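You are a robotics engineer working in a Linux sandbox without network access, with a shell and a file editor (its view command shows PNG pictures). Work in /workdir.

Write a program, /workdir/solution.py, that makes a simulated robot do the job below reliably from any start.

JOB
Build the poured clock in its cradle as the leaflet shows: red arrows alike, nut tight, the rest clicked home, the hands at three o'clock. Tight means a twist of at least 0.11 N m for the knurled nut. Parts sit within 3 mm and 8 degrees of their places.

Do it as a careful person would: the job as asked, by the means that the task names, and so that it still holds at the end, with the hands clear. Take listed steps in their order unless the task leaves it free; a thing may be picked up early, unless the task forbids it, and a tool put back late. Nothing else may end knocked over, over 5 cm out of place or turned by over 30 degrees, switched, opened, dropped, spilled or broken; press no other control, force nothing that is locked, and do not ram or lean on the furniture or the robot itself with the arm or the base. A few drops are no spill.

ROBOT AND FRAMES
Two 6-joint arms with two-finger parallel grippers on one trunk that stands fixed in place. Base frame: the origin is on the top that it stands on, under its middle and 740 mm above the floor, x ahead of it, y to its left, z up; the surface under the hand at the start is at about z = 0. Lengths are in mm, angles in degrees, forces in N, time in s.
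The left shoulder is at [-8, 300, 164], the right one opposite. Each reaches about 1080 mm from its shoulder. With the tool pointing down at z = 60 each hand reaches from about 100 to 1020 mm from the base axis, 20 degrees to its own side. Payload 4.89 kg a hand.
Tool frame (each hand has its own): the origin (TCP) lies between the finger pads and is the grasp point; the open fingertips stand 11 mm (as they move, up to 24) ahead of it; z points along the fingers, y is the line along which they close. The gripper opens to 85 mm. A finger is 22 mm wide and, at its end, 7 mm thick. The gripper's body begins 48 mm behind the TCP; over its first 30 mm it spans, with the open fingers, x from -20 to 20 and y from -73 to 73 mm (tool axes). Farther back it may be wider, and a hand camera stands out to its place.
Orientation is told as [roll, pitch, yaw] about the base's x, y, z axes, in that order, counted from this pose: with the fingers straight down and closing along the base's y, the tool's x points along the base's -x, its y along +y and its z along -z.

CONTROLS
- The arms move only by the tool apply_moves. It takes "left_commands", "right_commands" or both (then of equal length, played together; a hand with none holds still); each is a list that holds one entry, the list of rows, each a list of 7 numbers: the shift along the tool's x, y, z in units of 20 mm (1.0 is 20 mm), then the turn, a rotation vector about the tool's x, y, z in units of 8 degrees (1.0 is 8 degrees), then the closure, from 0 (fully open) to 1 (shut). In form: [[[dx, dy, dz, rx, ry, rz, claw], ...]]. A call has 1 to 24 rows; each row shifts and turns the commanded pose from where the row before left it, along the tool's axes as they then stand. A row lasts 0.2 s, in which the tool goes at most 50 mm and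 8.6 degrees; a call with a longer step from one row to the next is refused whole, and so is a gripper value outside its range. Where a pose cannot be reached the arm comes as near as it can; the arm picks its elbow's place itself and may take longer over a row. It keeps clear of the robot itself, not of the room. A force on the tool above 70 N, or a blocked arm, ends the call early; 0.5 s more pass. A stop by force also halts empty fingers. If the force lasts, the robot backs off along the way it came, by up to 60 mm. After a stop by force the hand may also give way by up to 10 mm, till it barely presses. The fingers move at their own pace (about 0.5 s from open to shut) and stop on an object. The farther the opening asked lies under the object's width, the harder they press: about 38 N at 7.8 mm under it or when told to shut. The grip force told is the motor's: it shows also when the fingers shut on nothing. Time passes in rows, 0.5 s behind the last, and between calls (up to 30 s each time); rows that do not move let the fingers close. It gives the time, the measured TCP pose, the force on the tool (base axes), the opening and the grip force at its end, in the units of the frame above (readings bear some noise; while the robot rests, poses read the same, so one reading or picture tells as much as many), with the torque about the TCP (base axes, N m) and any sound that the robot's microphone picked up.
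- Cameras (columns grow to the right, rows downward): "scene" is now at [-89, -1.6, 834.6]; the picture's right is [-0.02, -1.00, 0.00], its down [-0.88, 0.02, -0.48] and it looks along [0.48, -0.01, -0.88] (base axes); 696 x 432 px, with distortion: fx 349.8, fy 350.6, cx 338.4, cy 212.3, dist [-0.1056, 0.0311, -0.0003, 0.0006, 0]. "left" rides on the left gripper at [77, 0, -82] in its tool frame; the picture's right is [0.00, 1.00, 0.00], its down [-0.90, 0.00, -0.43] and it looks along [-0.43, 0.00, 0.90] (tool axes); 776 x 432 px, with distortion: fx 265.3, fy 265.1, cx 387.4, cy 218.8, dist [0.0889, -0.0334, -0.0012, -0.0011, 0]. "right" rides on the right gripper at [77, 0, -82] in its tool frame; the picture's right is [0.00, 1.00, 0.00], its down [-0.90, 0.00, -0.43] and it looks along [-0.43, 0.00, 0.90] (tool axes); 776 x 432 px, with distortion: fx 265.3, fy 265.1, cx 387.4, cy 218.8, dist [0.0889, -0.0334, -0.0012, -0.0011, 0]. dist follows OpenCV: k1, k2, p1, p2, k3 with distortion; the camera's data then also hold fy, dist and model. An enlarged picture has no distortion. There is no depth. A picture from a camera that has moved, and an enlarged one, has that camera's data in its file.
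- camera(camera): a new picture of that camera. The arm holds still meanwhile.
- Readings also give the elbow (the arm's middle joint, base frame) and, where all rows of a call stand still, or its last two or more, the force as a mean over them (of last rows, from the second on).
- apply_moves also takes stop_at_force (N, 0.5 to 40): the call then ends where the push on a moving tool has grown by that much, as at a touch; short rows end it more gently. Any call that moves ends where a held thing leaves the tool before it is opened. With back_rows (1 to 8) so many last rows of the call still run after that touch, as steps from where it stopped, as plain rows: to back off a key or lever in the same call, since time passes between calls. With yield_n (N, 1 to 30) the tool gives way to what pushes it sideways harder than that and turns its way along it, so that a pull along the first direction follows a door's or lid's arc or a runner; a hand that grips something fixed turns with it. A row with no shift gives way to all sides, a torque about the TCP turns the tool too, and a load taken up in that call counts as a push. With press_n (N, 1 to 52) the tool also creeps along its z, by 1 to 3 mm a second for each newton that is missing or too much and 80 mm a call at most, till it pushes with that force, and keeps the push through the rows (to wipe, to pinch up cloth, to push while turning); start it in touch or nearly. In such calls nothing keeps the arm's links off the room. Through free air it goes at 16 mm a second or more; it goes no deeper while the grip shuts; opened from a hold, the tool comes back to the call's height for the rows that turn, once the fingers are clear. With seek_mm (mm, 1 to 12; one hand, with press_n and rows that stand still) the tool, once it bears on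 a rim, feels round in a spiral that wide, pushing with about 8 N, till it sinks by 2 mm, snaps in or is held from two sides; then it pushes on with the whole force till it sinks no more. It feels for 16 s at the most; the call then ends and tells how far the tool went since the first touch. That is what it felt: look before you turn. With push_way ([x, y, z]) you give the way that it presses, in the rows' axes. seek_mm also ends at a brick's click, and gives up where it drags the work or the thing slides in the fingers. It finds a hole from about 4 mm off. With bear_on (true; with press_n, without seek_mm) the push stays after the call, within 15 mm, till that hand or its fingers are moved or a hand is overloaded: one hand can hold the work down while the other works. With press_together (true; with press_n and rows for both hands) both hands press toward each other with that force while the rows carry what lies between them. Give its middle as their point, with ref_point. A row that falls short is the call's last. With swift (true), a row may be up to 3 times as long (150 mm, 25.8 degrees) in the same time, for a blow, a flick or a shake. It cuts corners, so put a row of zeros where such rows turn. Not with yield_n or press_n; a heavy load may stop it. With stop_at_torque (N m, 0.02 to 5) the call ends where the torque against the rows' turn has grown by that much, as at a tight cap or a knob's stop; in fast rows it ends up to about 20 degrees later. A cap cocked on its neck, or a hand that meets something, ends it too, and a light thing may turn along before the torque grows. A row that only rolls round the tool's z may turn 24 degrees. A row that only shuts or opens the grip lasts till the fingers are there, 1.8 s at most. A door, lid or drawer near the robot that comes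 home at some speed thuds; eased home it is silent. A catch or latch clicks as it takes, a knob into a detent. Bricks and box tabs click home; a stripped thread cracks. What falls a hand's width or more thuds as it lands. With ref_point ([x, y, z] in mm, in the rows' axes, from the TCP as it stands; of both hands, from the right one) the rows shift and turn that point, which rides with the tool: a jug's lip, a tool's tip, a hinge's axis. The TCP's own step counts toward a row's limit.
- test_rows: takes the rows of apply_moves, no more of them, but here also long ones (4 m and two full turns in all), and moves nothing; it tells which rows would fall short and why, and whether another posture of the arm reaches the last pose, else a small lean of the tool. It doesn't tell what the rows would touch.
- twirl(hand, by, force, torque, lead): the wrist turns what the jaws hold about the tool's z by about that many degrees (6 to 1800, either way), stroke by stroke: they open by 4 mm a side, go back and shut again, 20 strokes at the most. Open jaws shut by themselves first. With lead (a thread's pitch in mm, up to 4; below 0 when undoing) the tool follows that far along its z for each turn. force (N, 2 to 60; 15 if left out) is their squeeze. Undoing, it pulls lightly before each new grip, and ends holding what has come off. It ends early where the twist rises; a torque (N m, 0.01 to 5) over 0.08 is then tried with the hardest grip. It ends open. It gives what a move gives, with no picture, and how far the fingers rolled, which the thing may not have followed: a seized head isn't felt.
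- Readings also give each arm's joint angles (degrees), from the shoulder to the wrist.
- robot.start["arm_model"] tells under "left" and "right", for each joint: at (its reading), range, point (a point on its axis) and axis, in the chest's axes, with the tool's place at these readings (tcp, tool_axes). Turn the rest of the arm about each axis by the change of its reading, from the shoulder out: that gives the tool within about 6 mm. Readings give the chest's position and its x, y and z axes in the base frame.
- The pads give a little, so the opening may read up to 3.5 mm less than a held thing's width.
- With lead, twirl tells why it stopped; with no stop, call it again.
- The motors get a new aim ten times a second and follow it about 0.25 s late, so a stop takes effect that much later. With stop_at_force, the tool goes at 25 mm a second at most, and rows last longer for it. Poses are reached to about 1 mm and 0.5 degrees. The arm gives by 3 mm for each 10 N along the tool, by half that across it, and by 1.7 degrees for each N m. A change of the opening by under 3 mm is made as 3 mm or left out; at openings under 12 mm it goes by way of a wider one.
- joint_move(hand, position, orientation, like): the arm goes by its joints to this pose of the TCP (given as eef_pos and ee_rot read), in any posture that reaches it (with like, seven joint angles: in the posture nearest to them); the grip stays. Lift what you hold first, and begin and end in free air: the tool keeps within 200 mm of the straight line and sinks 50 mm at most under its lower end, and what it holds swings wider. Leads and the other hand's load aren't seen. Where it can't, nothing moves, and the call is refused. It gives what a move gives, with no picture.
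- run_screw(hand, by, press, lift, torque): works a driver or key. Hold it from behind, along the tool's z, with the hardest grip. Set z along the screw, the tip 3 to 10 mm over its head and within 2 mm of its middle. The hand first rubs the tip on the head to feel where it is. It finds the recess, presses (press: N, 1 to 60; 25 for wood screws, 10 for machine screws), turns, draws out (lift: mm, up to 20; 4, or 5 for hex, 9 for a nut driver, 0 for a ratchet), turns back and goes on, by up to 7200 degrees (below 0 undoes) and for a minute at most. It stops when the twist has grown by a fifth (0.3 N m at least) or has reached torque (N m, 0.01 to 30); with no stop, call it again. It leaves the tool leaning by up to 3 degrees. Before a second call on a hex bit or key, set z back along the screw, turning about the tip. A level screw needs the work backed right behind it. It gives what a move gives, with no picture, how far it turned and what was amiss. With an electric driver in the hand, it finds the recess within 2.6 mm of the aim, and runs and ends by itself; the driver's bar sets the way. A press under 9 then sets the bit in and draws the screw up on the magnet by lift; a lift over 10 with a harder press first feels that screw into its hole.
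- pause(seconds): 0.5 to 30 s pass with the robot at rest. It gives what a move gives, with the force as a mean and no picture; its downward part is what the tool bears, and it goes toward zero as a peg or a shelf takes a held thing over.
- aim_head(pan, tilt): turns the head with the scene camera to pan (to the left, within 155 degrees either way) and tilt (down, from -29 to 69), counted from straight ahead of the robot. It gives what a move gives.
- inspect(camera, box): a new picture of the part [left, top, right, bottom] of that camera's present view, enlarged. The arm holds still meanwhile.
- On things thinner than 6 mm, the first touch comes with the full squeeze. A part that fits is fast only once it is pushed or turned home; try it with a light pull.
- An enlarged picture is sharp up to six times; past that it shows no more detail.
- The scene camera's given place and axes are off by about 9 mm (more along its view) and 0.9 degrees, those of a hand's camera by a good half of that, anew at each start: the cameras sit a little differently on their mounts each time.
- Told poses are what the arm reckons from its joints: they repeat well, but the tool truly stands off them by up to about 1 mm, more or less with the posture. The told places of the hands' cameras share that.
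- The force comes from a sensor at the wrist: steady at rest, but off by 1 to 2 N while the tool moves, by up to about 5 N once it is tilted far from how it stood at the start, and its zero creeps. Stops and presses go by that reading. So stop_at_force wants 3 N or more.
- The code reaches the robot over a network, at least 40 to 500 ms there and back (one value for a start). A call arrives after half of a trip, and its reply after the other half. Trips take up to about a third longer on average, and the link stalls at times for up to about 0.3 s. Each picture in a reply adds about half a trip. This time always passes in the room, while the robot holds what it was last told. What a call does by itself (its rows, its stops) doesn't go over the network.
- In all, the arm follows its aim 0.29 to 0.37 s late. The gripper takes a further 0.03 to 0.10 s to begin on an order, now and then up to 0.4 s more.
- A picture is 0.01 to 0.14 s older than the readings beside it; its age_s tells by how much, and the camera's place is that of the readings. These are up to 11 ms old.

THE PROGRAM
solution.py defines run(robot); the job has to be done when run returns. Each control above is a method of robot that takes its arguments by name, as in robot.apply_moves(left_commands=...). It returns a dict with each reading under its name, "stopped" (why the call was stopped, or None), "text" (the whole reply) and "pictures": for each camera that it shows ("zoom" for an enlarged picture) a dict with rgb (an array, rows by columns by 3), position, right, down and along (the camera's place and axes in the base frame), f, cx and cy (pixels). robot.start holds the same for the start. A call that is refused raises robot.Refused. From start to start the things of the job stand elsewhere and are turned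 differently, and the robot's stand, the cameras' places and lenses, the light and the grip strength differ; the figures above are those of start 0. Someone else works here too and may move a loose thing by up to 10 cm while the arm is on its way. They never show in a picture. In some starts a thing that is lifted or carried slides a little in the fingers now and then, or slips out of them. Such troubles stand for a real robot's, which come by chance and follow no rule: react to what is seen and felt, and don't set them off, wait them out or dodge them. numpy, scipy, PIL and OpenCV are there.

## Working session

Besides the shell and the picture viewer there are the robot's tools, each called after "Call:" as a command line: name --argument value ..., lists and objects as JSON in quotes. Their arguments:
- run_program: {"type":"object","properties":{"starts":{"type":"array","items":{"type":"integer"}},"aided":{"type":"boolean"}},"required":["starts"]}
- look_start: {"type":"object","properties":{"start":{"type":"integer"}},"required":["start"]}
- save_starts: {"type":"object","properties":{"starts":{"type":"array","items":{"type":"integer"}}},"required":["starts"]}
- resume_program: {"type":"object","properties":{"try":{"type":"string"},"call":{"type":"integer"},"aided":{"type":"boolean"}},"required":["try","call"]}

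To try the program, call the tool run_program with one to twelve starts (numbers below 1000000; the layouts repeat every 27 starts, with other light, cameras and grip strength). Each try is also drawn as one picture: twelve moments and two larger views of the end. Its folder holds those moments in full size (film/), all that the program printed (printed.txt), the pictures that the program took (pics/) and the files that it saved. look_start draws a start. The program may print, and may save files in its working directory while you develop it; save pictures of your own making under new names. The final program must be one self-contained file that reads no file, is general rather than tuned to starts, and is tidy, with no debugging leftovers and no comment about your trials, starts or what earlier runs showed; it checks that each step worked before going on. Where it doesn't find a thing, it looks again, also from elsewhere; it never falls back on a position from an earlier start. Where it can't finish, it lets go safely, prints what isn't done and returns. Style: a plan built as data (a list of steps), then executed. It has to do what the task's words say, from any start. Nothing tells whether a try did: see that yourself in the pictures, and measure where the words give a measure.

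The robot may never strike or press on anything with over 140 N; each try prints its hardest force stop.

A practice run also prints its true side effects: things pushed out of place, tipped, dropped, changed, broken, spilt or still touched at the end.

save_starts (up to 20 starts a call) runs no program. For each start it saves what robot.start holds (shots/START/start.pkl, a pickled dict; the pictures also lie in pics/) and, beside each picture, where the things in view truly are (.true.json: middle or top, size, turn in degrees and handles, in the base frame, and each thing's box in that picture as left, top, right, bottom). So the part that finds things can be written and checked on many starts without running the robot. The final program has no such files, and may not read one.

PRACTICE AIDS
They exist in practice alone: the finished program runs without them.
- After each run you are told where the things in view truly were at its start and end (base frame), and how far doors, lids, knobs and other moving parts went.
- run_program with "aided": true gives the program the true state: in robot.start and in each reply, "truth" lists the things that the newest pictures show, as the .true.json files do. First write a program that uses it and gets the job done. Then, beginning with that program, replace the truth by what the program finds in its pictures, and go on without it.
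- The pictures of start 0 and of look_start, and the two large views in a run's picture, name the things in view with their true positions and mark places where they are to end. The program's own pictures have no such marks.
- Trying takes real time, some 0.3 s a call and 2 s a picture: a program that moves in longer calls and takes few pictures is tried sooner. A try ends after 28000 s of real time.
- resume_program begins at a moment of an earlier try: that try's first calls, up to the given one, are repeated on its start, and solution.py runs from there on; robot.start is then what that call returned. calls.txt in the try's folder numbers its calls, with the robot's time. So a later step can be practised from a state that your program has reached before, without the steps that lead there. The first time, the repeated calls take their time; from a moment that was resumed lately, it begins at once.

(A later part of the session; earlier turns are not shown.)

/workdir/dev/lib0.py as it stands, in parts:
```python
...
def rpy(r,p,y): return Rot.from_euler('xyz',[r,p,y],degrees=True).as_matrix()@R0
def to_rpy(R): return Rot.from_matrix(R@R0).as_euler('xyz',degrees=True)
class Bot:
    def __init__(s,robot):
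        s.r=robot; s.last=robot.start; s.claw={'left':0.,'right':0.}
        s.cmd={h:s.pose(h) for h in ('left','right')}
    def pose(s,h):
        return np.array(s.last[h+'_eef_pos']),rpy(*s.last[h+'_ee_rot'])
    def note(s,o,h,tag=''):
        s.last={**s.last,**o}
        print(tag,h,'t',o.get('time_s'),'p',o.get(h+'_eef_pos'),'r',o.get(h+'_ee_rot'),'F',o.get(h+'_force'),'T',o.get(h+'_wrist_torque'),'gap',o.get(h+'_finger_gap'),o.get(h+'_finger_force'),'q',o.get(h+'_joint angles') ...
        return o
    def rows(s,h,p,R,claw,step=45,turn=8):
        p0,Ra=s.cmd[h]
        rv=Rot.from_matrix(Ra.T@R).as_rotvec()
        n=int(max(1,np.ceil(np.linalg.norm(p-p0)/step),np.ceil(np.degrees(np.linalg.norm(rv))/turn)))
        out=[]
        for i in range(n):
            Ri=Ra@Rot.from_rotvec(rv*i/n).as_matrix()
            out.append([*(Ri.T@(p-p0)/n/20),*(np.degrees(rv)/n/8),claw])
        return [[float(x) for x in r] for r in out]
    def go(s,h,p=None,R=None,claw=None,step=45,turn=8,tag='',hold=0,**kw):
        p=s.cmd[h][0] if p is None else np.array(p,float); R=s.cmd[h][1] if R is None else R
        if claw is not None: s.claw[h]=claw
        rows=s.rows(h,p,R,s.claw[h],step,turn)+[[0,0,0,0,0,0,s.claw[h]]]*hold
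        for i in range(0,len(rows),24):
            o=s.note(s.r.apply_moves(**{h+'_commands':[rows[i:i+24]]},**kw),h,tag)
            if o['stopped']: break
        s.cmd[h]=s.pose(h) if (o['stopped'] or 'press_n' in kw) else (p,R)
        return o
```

```bash
cd /workdir
python3 - <<'EOF'
s=open('/workdir/dev/lib0.py').read()
s=s.replace("        print(tag,h,'t'","        log(tag,h,'t'")
s=s.replace("class Bot:","""_L=open('log.txt','w')
def log(*a): print(*a,file=_L,flush=True)
def project(pic,P):
    import cv2
    Rc=np.array([pic['right'],pic['down'],pic['along']])
    Q=(np.atleast_2d(P)-pic['position'])@Rc.T
    K=np.array([[pic['f'],0,pic['cx']],[0,pic.get('fy',pic['f']),pic['cy']],[0,0,1.]])
    return cv2.projectPoints(Q,np.zeros(3),np.zeros(3),K,np.array(pic.get('dist',np.zeros(5)),float))[0][:,0]
class Bot:""")
s+='''    def save(s,name,o,cam,key):
        s.n=getattr(s,'n',0)+1
        pic=o['pictures'][key]
        pickle.dump({'pic':pic,'cam':cam,'pose':{h:s.pose(h) for h in ('left','right')},'gap':{h:s.last[h+'_finger_gap'] for h in ('left','right')},'truth':o.get('truth')},open(f'v_{name}.pkl','wb'))
        s.campic=getattr(s,'campic',{})
        return pic
    def shot(s,cam,name):
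        s.note(s.r.pause(seconds=0.5),'left' if cam=='scene' else cam,'pause')
        pic=s.save(name,s.r.camera(camera=cam),cam,cam); s.campic[cam]=pic; return pic
    def zoom(s,cam,P,k,name):
        pic=s.campic[cam]
        u,v=project(pic,P)[0]; H,W=pic['rgb'].shape[:2]
        w,h=W/k/2,H/k/2
        u=np.clip(u,w,W-w); v=np.clip(v,h,H-h)
        return s.save(name,s.r.inspect(camera=cam,box=[float(u-w),float(v-h),float(u+w),float(v+h)]),cam,'zoom')
'''
open('/workdir/dev/lib0.py','w').write(s)
EOF
cat > dev/e2.py <<'EOF'
def run(robot):
    b=Bot(robot)
    b.go('left',[420,450,330],rpy(0,0,0))
    cam=robot.start['pictures']['scene']['position']
    # gripper silhouettes from the scene camera
    P=np.array([420.,-60,330]); d=(P-cam)/np.linalg.norm(P-cam)
    x=-d; y=np.cross(x,[0,0,1.]); y/=np.linalg.norm(y); z=np.cross(x,y)
    if z[2]>0: y=-y; z=-z
    R=np.array([x,y,z]).T
    b.go('right',P,R)
    b.shot('scene','g_full')
    for c in (0,0.25,0.5,0.7,0.85,1):
        b.go('right',claw=c); b.zoom('scene',P-R[:,2]*35,2.6,f'gy{c}')
    R2=R@Rot.from_euler('z',90,degrees=True).as_matrix()
    b.go('right',P,R2,claw=0.85); b.shot('scene','g_full2'); b.zoom('scene',P-R[:,2]*50,2.2,'gx')
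    b.go('right',[400,-200,200],rpy(0,0,0),claw=0)
    def view(h,T,name,tilt=0,yaw=0,dist=130,k=4,off=(0,0,0)):
        R=rpy(0,-tilt,yaw); c=R@[77,0,-82]; a=R@[-0.43,0,0.9]
        a=R@np.array([-0.25,0,0.97])
        p=np.array(T)-a*dist-c
        b.go(h,[p[0],p[1],max(p[2],130)],R); b.go(h,p,R)
        b.shot(h,name+'_full'); b.zoom(h,T,k,name)
        b.go(h,[p[0],p[1],max(p[2],130)],R)
    view('right',[362,-397,7],'small',0,56,150,6)
    view('right',[408,-332,8],'large',45,0,200,6)
    view('right',[352,-312,4],'nut',20,0,170,6)
    view('right',[360,-265,10],'washer',45,90,200,5)
    view('right',[380,-200,15],'hands',0,0,190,2.2)
    view('right',[380,-200,15],'hands2',45,0,250,3)
    view('right',[260,-200,15],'rack',0,0,210,1.5)
    view('right',[260,-200,15],'rack2',40,90,260,2)
    view('right',[330,20,30],'cradle',0,0,260,1.2)
    view('right',[330,20,30],'cradle2',40,90,300,1.8)
    b.go('right',[420,-400,300],rpy(0,0,0))
    view('left',[157,144,25],'mov',0,-45,230,3)
    view('left',[157,144,25],'mov2',45,-140,260,3.5)
    view('left',[344,283,65],'face',0,0,230,1.15)
    view('left',[344,283,65],'face2',50,-100,300,1.5)
    b.go('left',[420,450,330],rpy(0,0,0))
EOF
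cat dev/lib0.py dev/e2.py > solution.py; cat > dev/mont.py <<'EOF'
import sys,pickle,glob,cv2,numpy as np
# usage: mont.py rundir cols name1 name2 ...
d=sys.argv[1]
if d=='-': d=sorted(glob.glob('/workdir/runs/*'))[-1]
cols=int(sys.argv[2]); ims=[]
for n in sys.argv[3:]:
    for f in sorted(glob.glob(f'{d}/v_{n}.pkl')):
        im=pickle.load(open(f,'rb'))['pic']['rgb'][:,:,::-1]
        c=np.zeros((436,776,3),np.uint8); c[:im.shape[0],:im.shape[1]]=im[:436,:776]
        cv2.putText(c,f.split('/v_')[-1][:-4],(5,20),0,0.7,(0,0,255),2); ims.append(c)
while len(ims)%cols: ims.append(np.zeros_like(ims[0]))
M=np.vstack([np.hstack(ims[i:i+cols]) for i in range(0,len(ims),cols)])
if M.shape[1]>1560: M=cv2.resize(M,None,fx=1552/M.shape[1],fy=1552/M.shape[1],interpolation=cv2.INTER_AREA)
cv2.imwrite('/workdir/tmp/a.png',M)
EOF
```

```text
(no output)
```

Call:
run_program --starts '[0]' --aided true

```text
start 0: the program ran to its end; ended at 118 s after 107 calls; force stops 0; side effects: none; picture: runs/005_start0/film.png
truly, at the start (base frame, mm): clock movement middle [157.0, 144.0, 28.0], turned -74.0 degrees; poured clock face middle [344.0, 283.0, 65.0], turned -11.0 degrees; dial washer middle [360.0, -265.0, 14.0], turned -90.0 degrees; knurled nut middle [352.0, -312.0, 4.0], turned -61.0 degrees; large hour marker middle [408.0, -332.0, 8.0], turned -133.0 degrees; large hour marker middle [106.0, 6.0, 8.0], turned 92.0 degrees; large hour marker middle [109.0, -186.0, 8.0], turned -10.0 degrees; large hour marker middle [306.0, -119.0, 8.0], turned 106.0 degrees; small hour marker middle [52.0, -119.0, 7.0], turned -35.0 degrees; small hour marker middle [297.0, -48.0, 16.0], turned -110.0 degrees; small hour marker middle [158.0, -154.0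, 7.0], turned -91.0 degrees; small hour marker middle [191.0, -95.0, 7.0], turned 126.0 degrees; small hour marker middle [362.0, -397.0, 7.0], turned 146.0 degrees; small hour marker middle [461.0, -187.0, 7.0], turned -142.0 degrees; small hour marker middle [457.0, -31.0, 7.0], turned 172.0 degrees; small hour marker middle [306.0, -367.0, 7.0], turned 0.0 degrees
truly, at the end (base frame, mm): clock movement middle [157.0, 144.0, 28.0], turned -74.0 degrees; poured clock face middle [344.0, 283.0, 65.0], turned -11.0 degrees; dial washer middle [360.0, -265.0, 14.0], turned -90.0 degrees; knurled nut middle [352.0, -312.0, 4.0], turned -61.0 degrees; large hour marker middle [408.0, -332.0, 8.0], turned -133.0 degrees; large hour marker middle [106.0, 6.0, 8.0], turned 92.0 degrees; large hour marker middle [109.0, -186.0, 8.0], turned -10.0 degrees; large hour marker middle [306.0, -119.0, 8.0], turned 106.0 degrees; small hour marker middle [52.0, -119.0, 7.0], turned -35.0 degrees; small hour marker middle [297.0, -48.0, 16.0], turned -110.0 degrees; small hour marker middle [158.0, -154.0, 7.0], turned -91.0 degrees; small hour marker middle [191.0, -95.0, 7.0], turned 126.0 degrees; small hour marker middle [362.0, -397.0, 7.0], turned 146.0 degrees; small hour marker middle [461.0, -187.0, 7.0], turned -142.0 degrees; small hour marker middle [457.0, -31.0, 7.0], turned 172.0 degrees; small hour marker middle [306.0, -367.0, 7.0], turned 0.0 degrees
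```

```bash
cd /workdir; d=$(ls -d runs/* | tail -1); echo $d; grep -v "stop None" $d/log.txt | cut -c1-400; python3 dev/mont.py - 2 gy0 gy0.5 gy0.7 gy0.85 gy1 gx
```

```text
runs/005_start0
```

View /workdir/tmp/a.png

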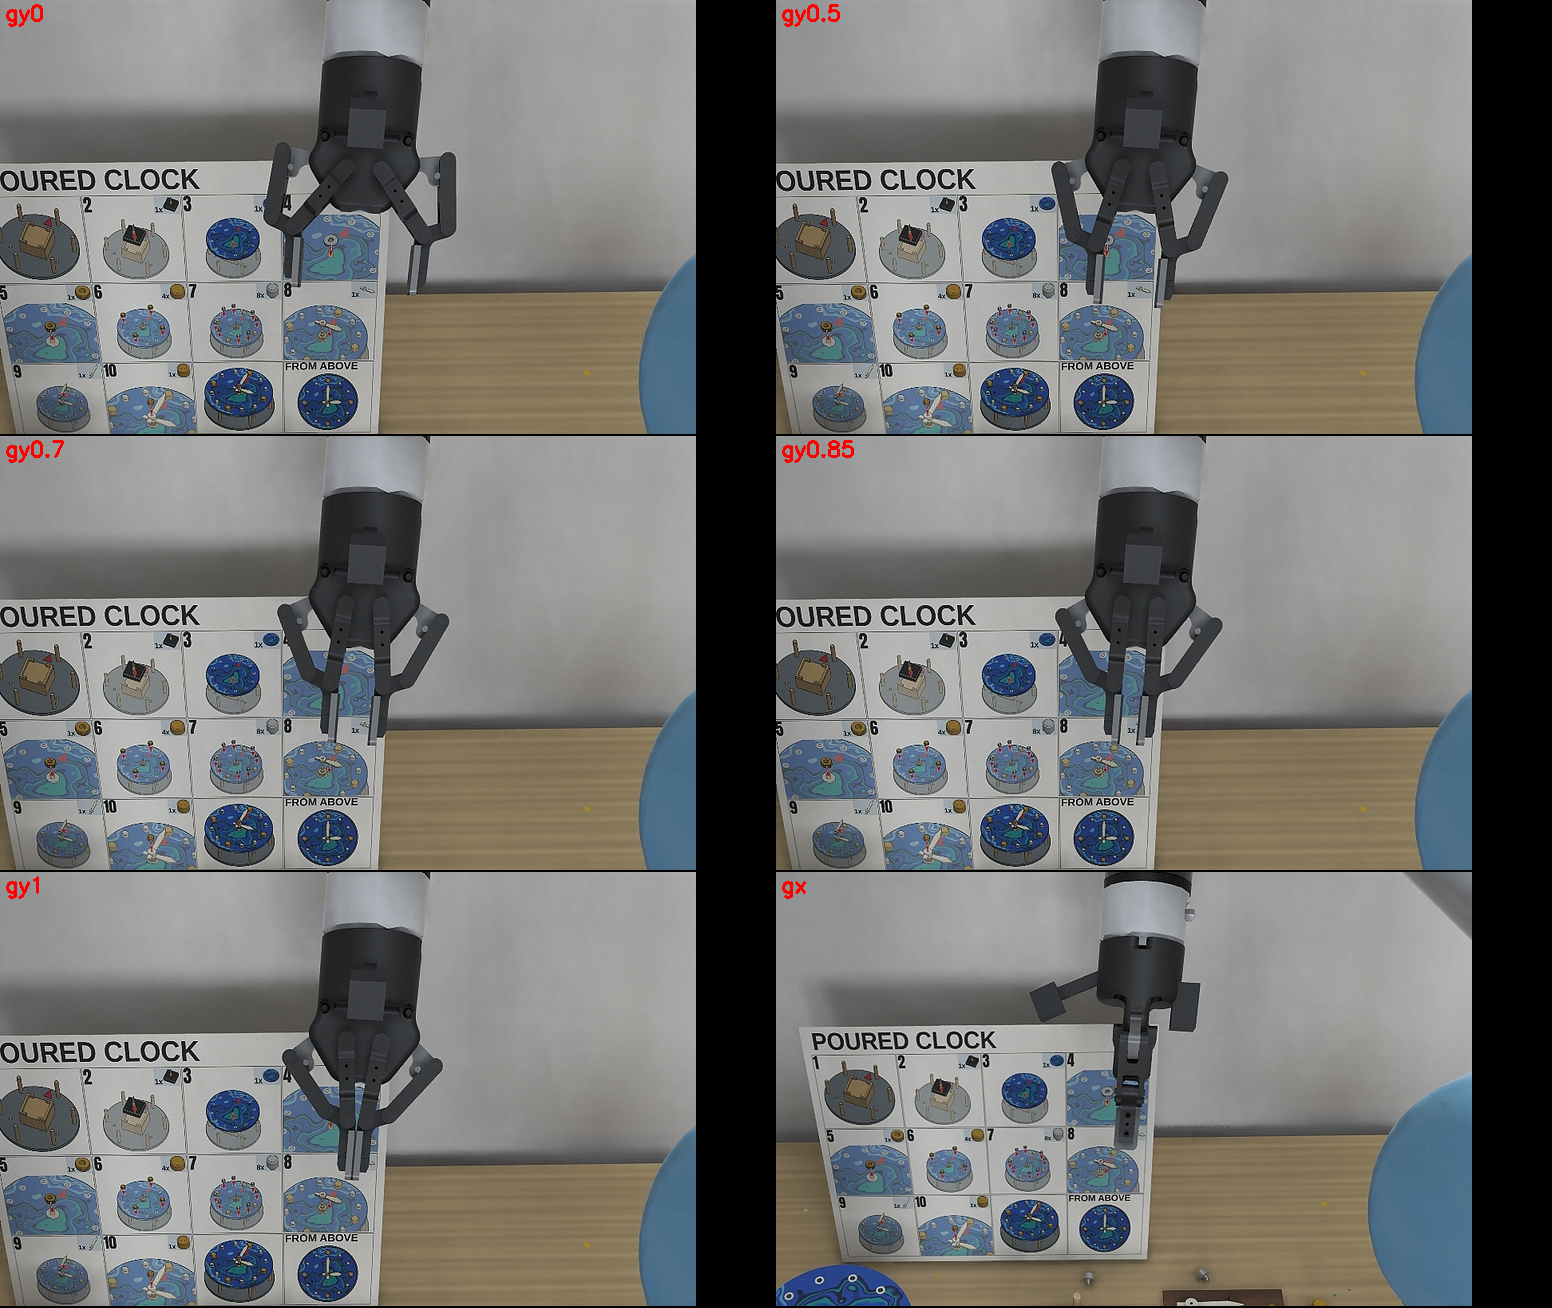

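```bash
cd /workdir; python3 dev/mont.py - 2 small large nut washer hands hands2; cp tmp/a.png tmp/b.png;  python3 dev/mont.py - 2 rack rack2 cradle cradle2 mov mov2
```

```text
(no output)
```

View /workdir/tmp/b.png

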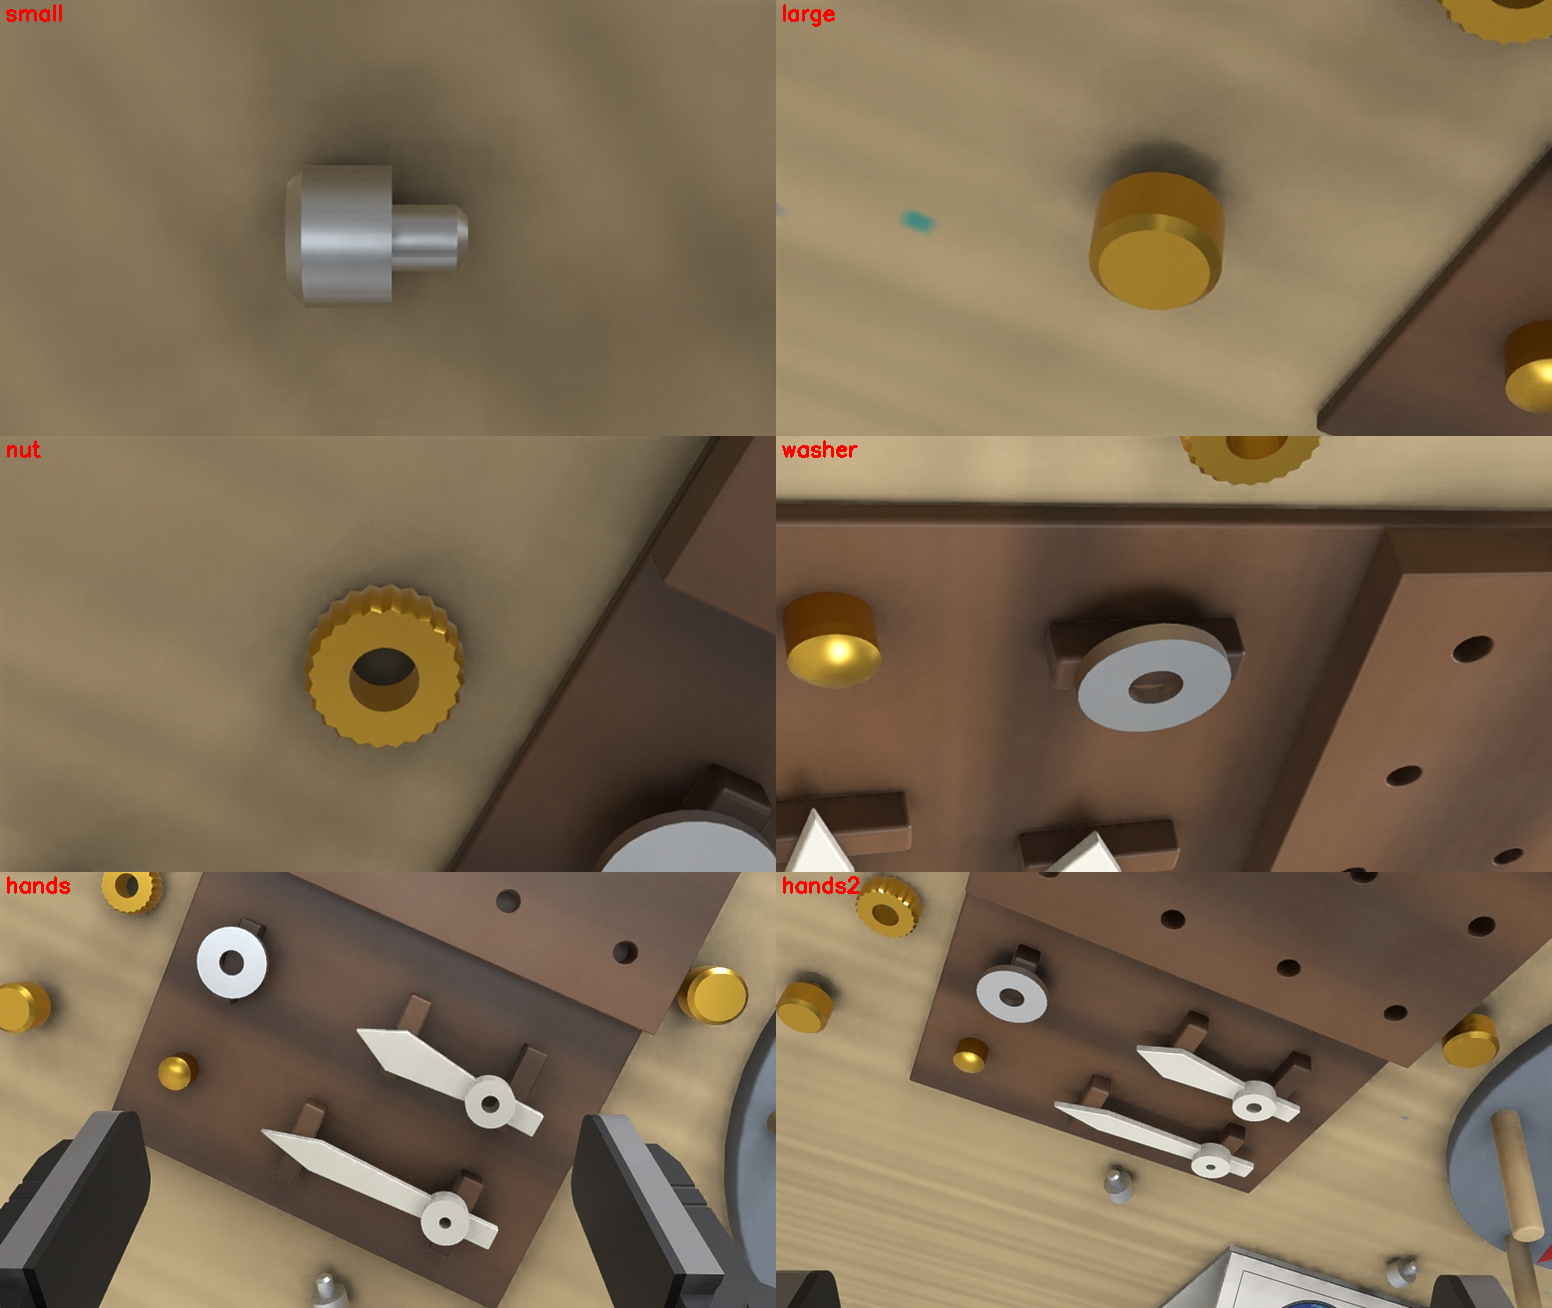

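View /workdir/tmp/a.png

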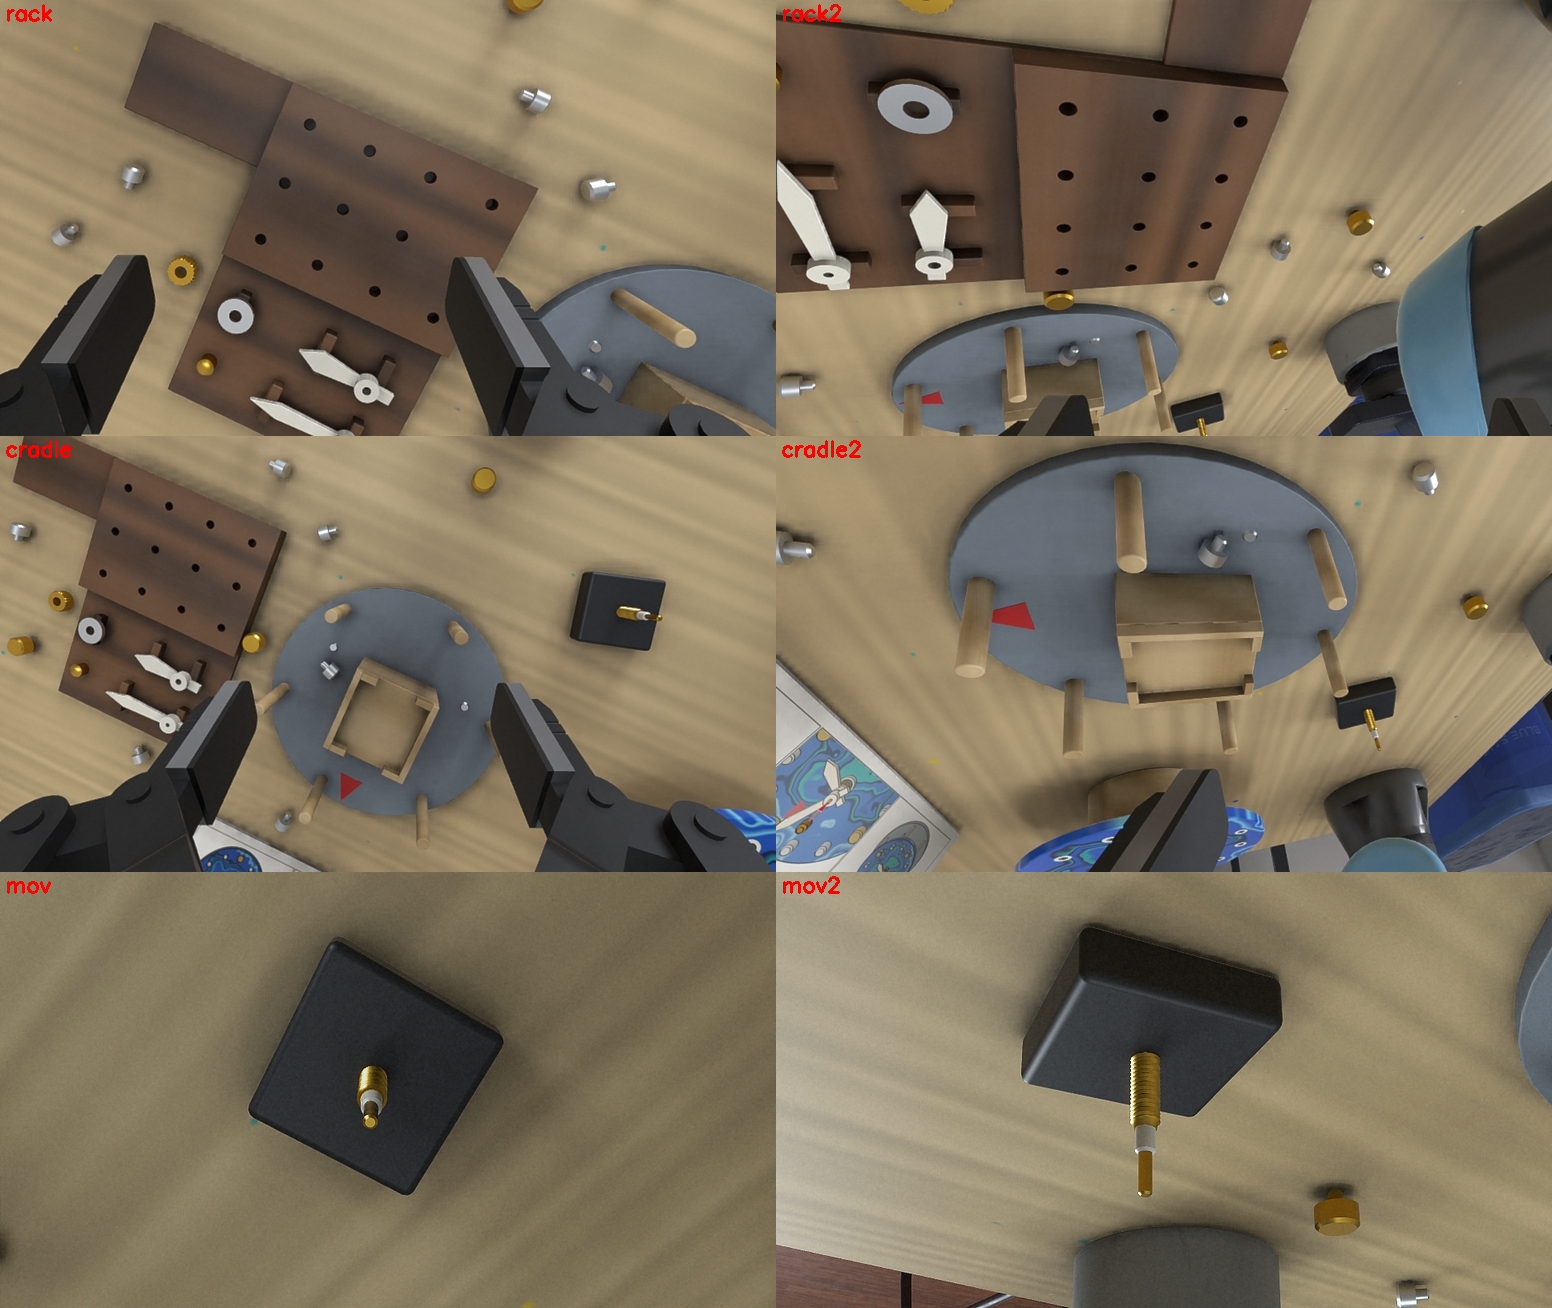

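```bash
cd /workdir; d=$(ls -d runs/* | tail -1); grep -v pause $d/log.txt | sed -n 1,16p | sed -E 's/F \[.*gap/gap/' | cut -c1-200; python3 dev/mont.py - 2 face face2 small_full g_full2
```

```text
 left t 3.0 p [419.8, 449.4, 330.3] r [-0.2, -0.1, 0.0] gap 85.2 0.1 q [-26.6, -21.7, 0.0, 109.7, 88.0, 89.8, -26.6] stop None []
 right t 6.0 p [420.1, -59.7, 329.9] r [-0.6, 44.5, -6.9] gap 85.2 0.0 q [20.6, 20.4, 0.0, 68.6, 47.8, 71.7, 20.3] stop None []
 right t 8.2 p [420.3, -59.9, 329.7] r [-0.4, 44.7, -6.9] gap 85.2 0.1 q [20.5, 20.5, 0.0, 68.7, 47.7, 71.5, 20.2] stop None []
 right t 9.5 p [420.3, -59.9, 329.6] r [-0.4, 44.7, -6.9] gap 64.1 0.2 q [20.5, 20.5, 0.0, 68.7, 47.7, 71.5, 20.2] stop None []
 right t 10.8 p [420.3, -59.9, 329.6] r [-0.4, 44.7, -6.9] gap 42.0 0.0 q [20.5, 20.5, 0.0, 68.7, 47.7, 71.5, 20.2] stop None []
 right t 12.2 p [420.3, -59.9, 329.6] r [-0.4, 44.7, -6.9] gap 25.2 0.1 q [20.5, 20.5, 0.0, 68.7, 47.7, 71.5, 20.2] stop None []
 right t 13.5 p [420.3, -59.9, 329.6] r [-0.4, 44.7, -6.9] gap 13.2 0.0 q [20.5, 20.5, 0.0, 68.7, 47.7, 71.5, 20.2] stop None []
 right t 14.8 p [420.3, -59.9, 329.6] r [-0.4, 44.7, -6.9] gap 0.0 29.4 q [20.5, 20.5, 0.0, 68.7, 47.7, 71.5, 20.2] stop None []
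 right t 18.1 p [420.4, -59.8, 329.5] r [-44.5, -0.3, -96.4] gap 12.7 0.0 q [20.6, 20.4, 0.0, 68.7, 47.9, 71.6, 110.1] stop None []
 right t 22.9 p [400.5, -199.8, 199.8] r [-0.2, 0.1, 0.1] gap 85.2 0.0 q [13.7, -11.3, 0.0, 122.0, 110.6, 90.2, 13.6] stop None []
 right t 25.0 p [384.2, -364.3, 130.1] r [0.4, -0.1, 55.9] gap 85.2 0.0 q [-14.5, -19.3, 0.0, 138.7, 119.1, 89.8, -70.4] stop None []
 right t 26.2 p [383.4, -364.6, 70.4] r [0.4, 0.1, 55.8] gap 85.2 0.1 q [-14.4, -11.6, 0.0, 144.6, 132.6, 89.9, -70.2] stop None []
 right t 28.8 p [384.1, -364.4, 130.0] r [0.0, -0.1, 55.8] gap 85.2 0.1 q [-14.4, -19.4, 0.0, 138.8, 119.4, 89.9, -70.2] stop None []
 right t 30.8 p [362.6, -345.3, 129.5] r [-6.1, -26.1, 26.0] gap 85.2 0.1 q [-26.7, -45.1, 0.0, 158.3, 134.7, 73.5, -48.1] stop None []
 right t 31.7 p [362.6, -345.4, 129.5] r [-6.1, -26.1, 26.0] gap 85.2 0.1 q [-26.7, -45.0, 0.0, 158.3, 134.6, 73.5, -48.2] stop None []
 right t 34.1 p [369.4, -340.2, 152.8] r [-6.2, -26.0, 26.0] gap 85.2 0.1 q [-23.8, -44.4, 0.0, 154.8, 132.5, 74.6, -45.4] stop None []
```

View /workdir/tmp/a.png

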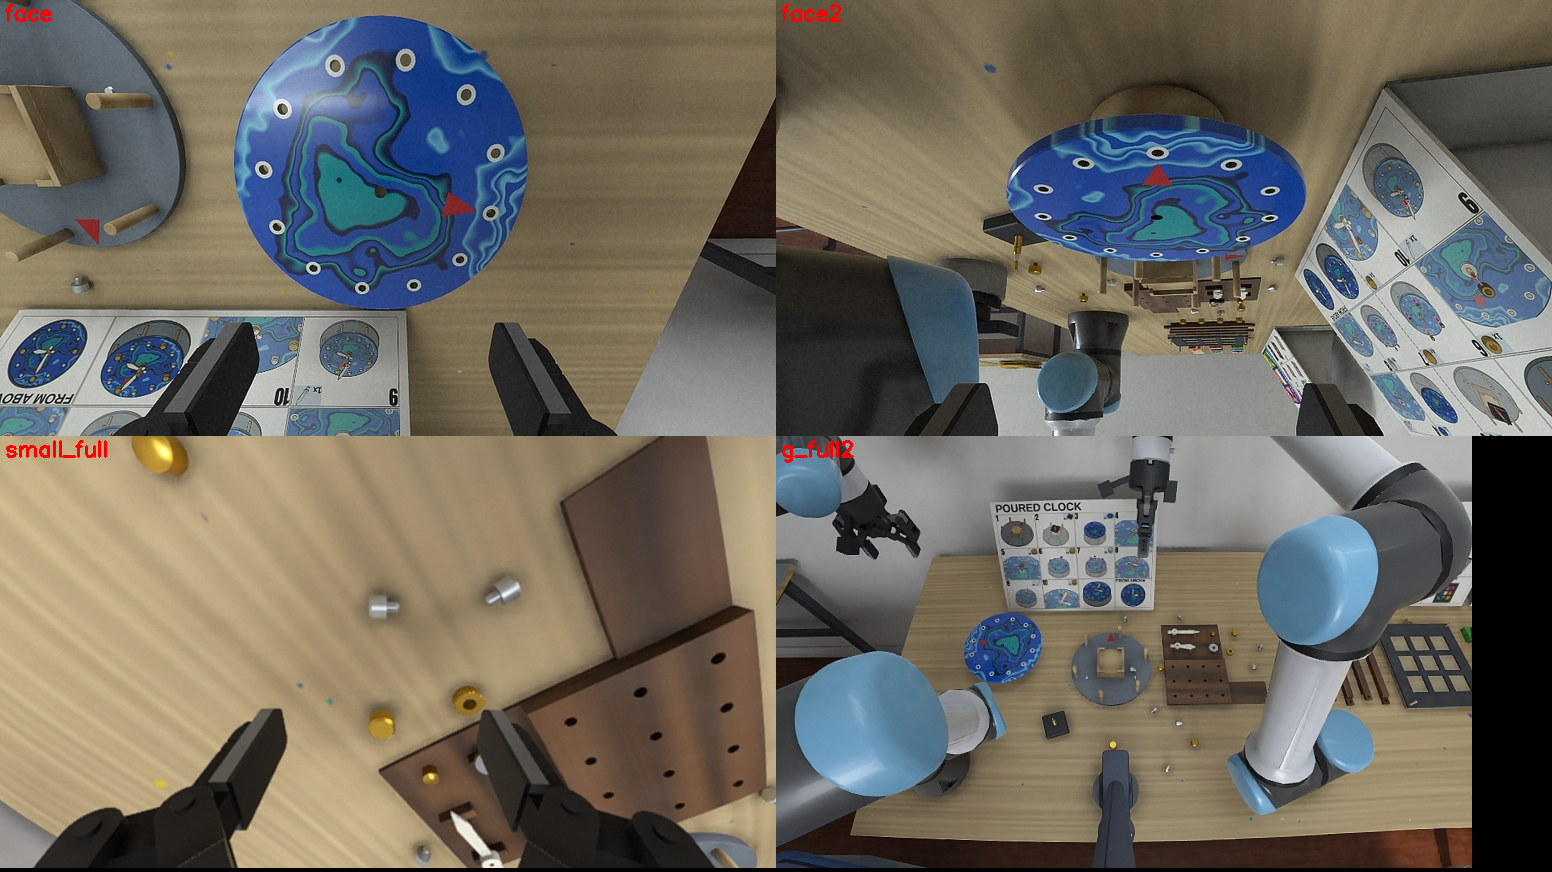

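```bash
cd /workdir
cat > dev/vis0.py <<'EOF'
import pickle,glob,cv2,numpy as np
def load(run,n): return pickle.load(open(glob.glob(f'/workdir/runs/{run:03d}_*/v_{n}.pkl')[0],'rb'))
def proj(pic,P):
    Rc=np.array([pic['right'],pic['down'],pic['along']])
    Q=(np.asarray(P,float)-pic['position'])@Rc.T
    x,y=Q[...,0]/Q[...,2],Q[...,1]/Q[...,2]
    k1,k2,p1,p2,k3=pic.get('dist',np.zeros(5)); r=x*x+y*y; g=1+k1*r+k2*r*r
    return np.stack([pic['f']*(x*g+2*p1*x*y+p2*(r+2*x*x))+pic['cx'],pic.get('fy',pic['f'])*(y*g+p1*(r+2*y*y)+2*p2*x*y)+pic['cy']],-1)
def ortho(pic,c,half,res,z,grid=10):
    n=int(half/res); a=np.arange(-n,n+1)*res
    X,Y=np.meshgrid(c[0]-a,c[1]-a,indexing='ij')
    uv=proj(pic,np.stack([X,Y,np.full_like(X,z)],-1)).astype(np.float32)
    im=cv2.remap(pic['rgb'][:,:,::-1].copy(),uv[...,0],uv[...,1],cv2.INTER_CUBIC)
    if grid:
        for k in range(-int(half//grid),int(half//grid)+1):
            p=int(round(n+k*grid/res)); L=14 if k%5==0 else 6
            im[p:p+1,:L]=(0,255,255); im[:L,p:p+1]=(0,255,255)
    return im
EOF
python3 - <<'EOF'
import sys; sys.path.insert(0,'/workdir/dev')
from vis0 import *
a=ortho(load(5,'face')['pic'],(344,283),130,0.35,69)
b=ortho(load(5,'cradle')['pic'],(330,20),130,0.35,9)
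c=ortho(load(5,'rack')['pic'],(260,-220),130,0.35,14)
d=ortho(load(5,'hands')['pic'],(370,-200),130,0.35,15)
cv2.imwrite('/workdir/tmp/a.png',np.vstack([np.hstack([a,b]),np.hstack([c,d])]))
EOF
```

```text
(no output)
```

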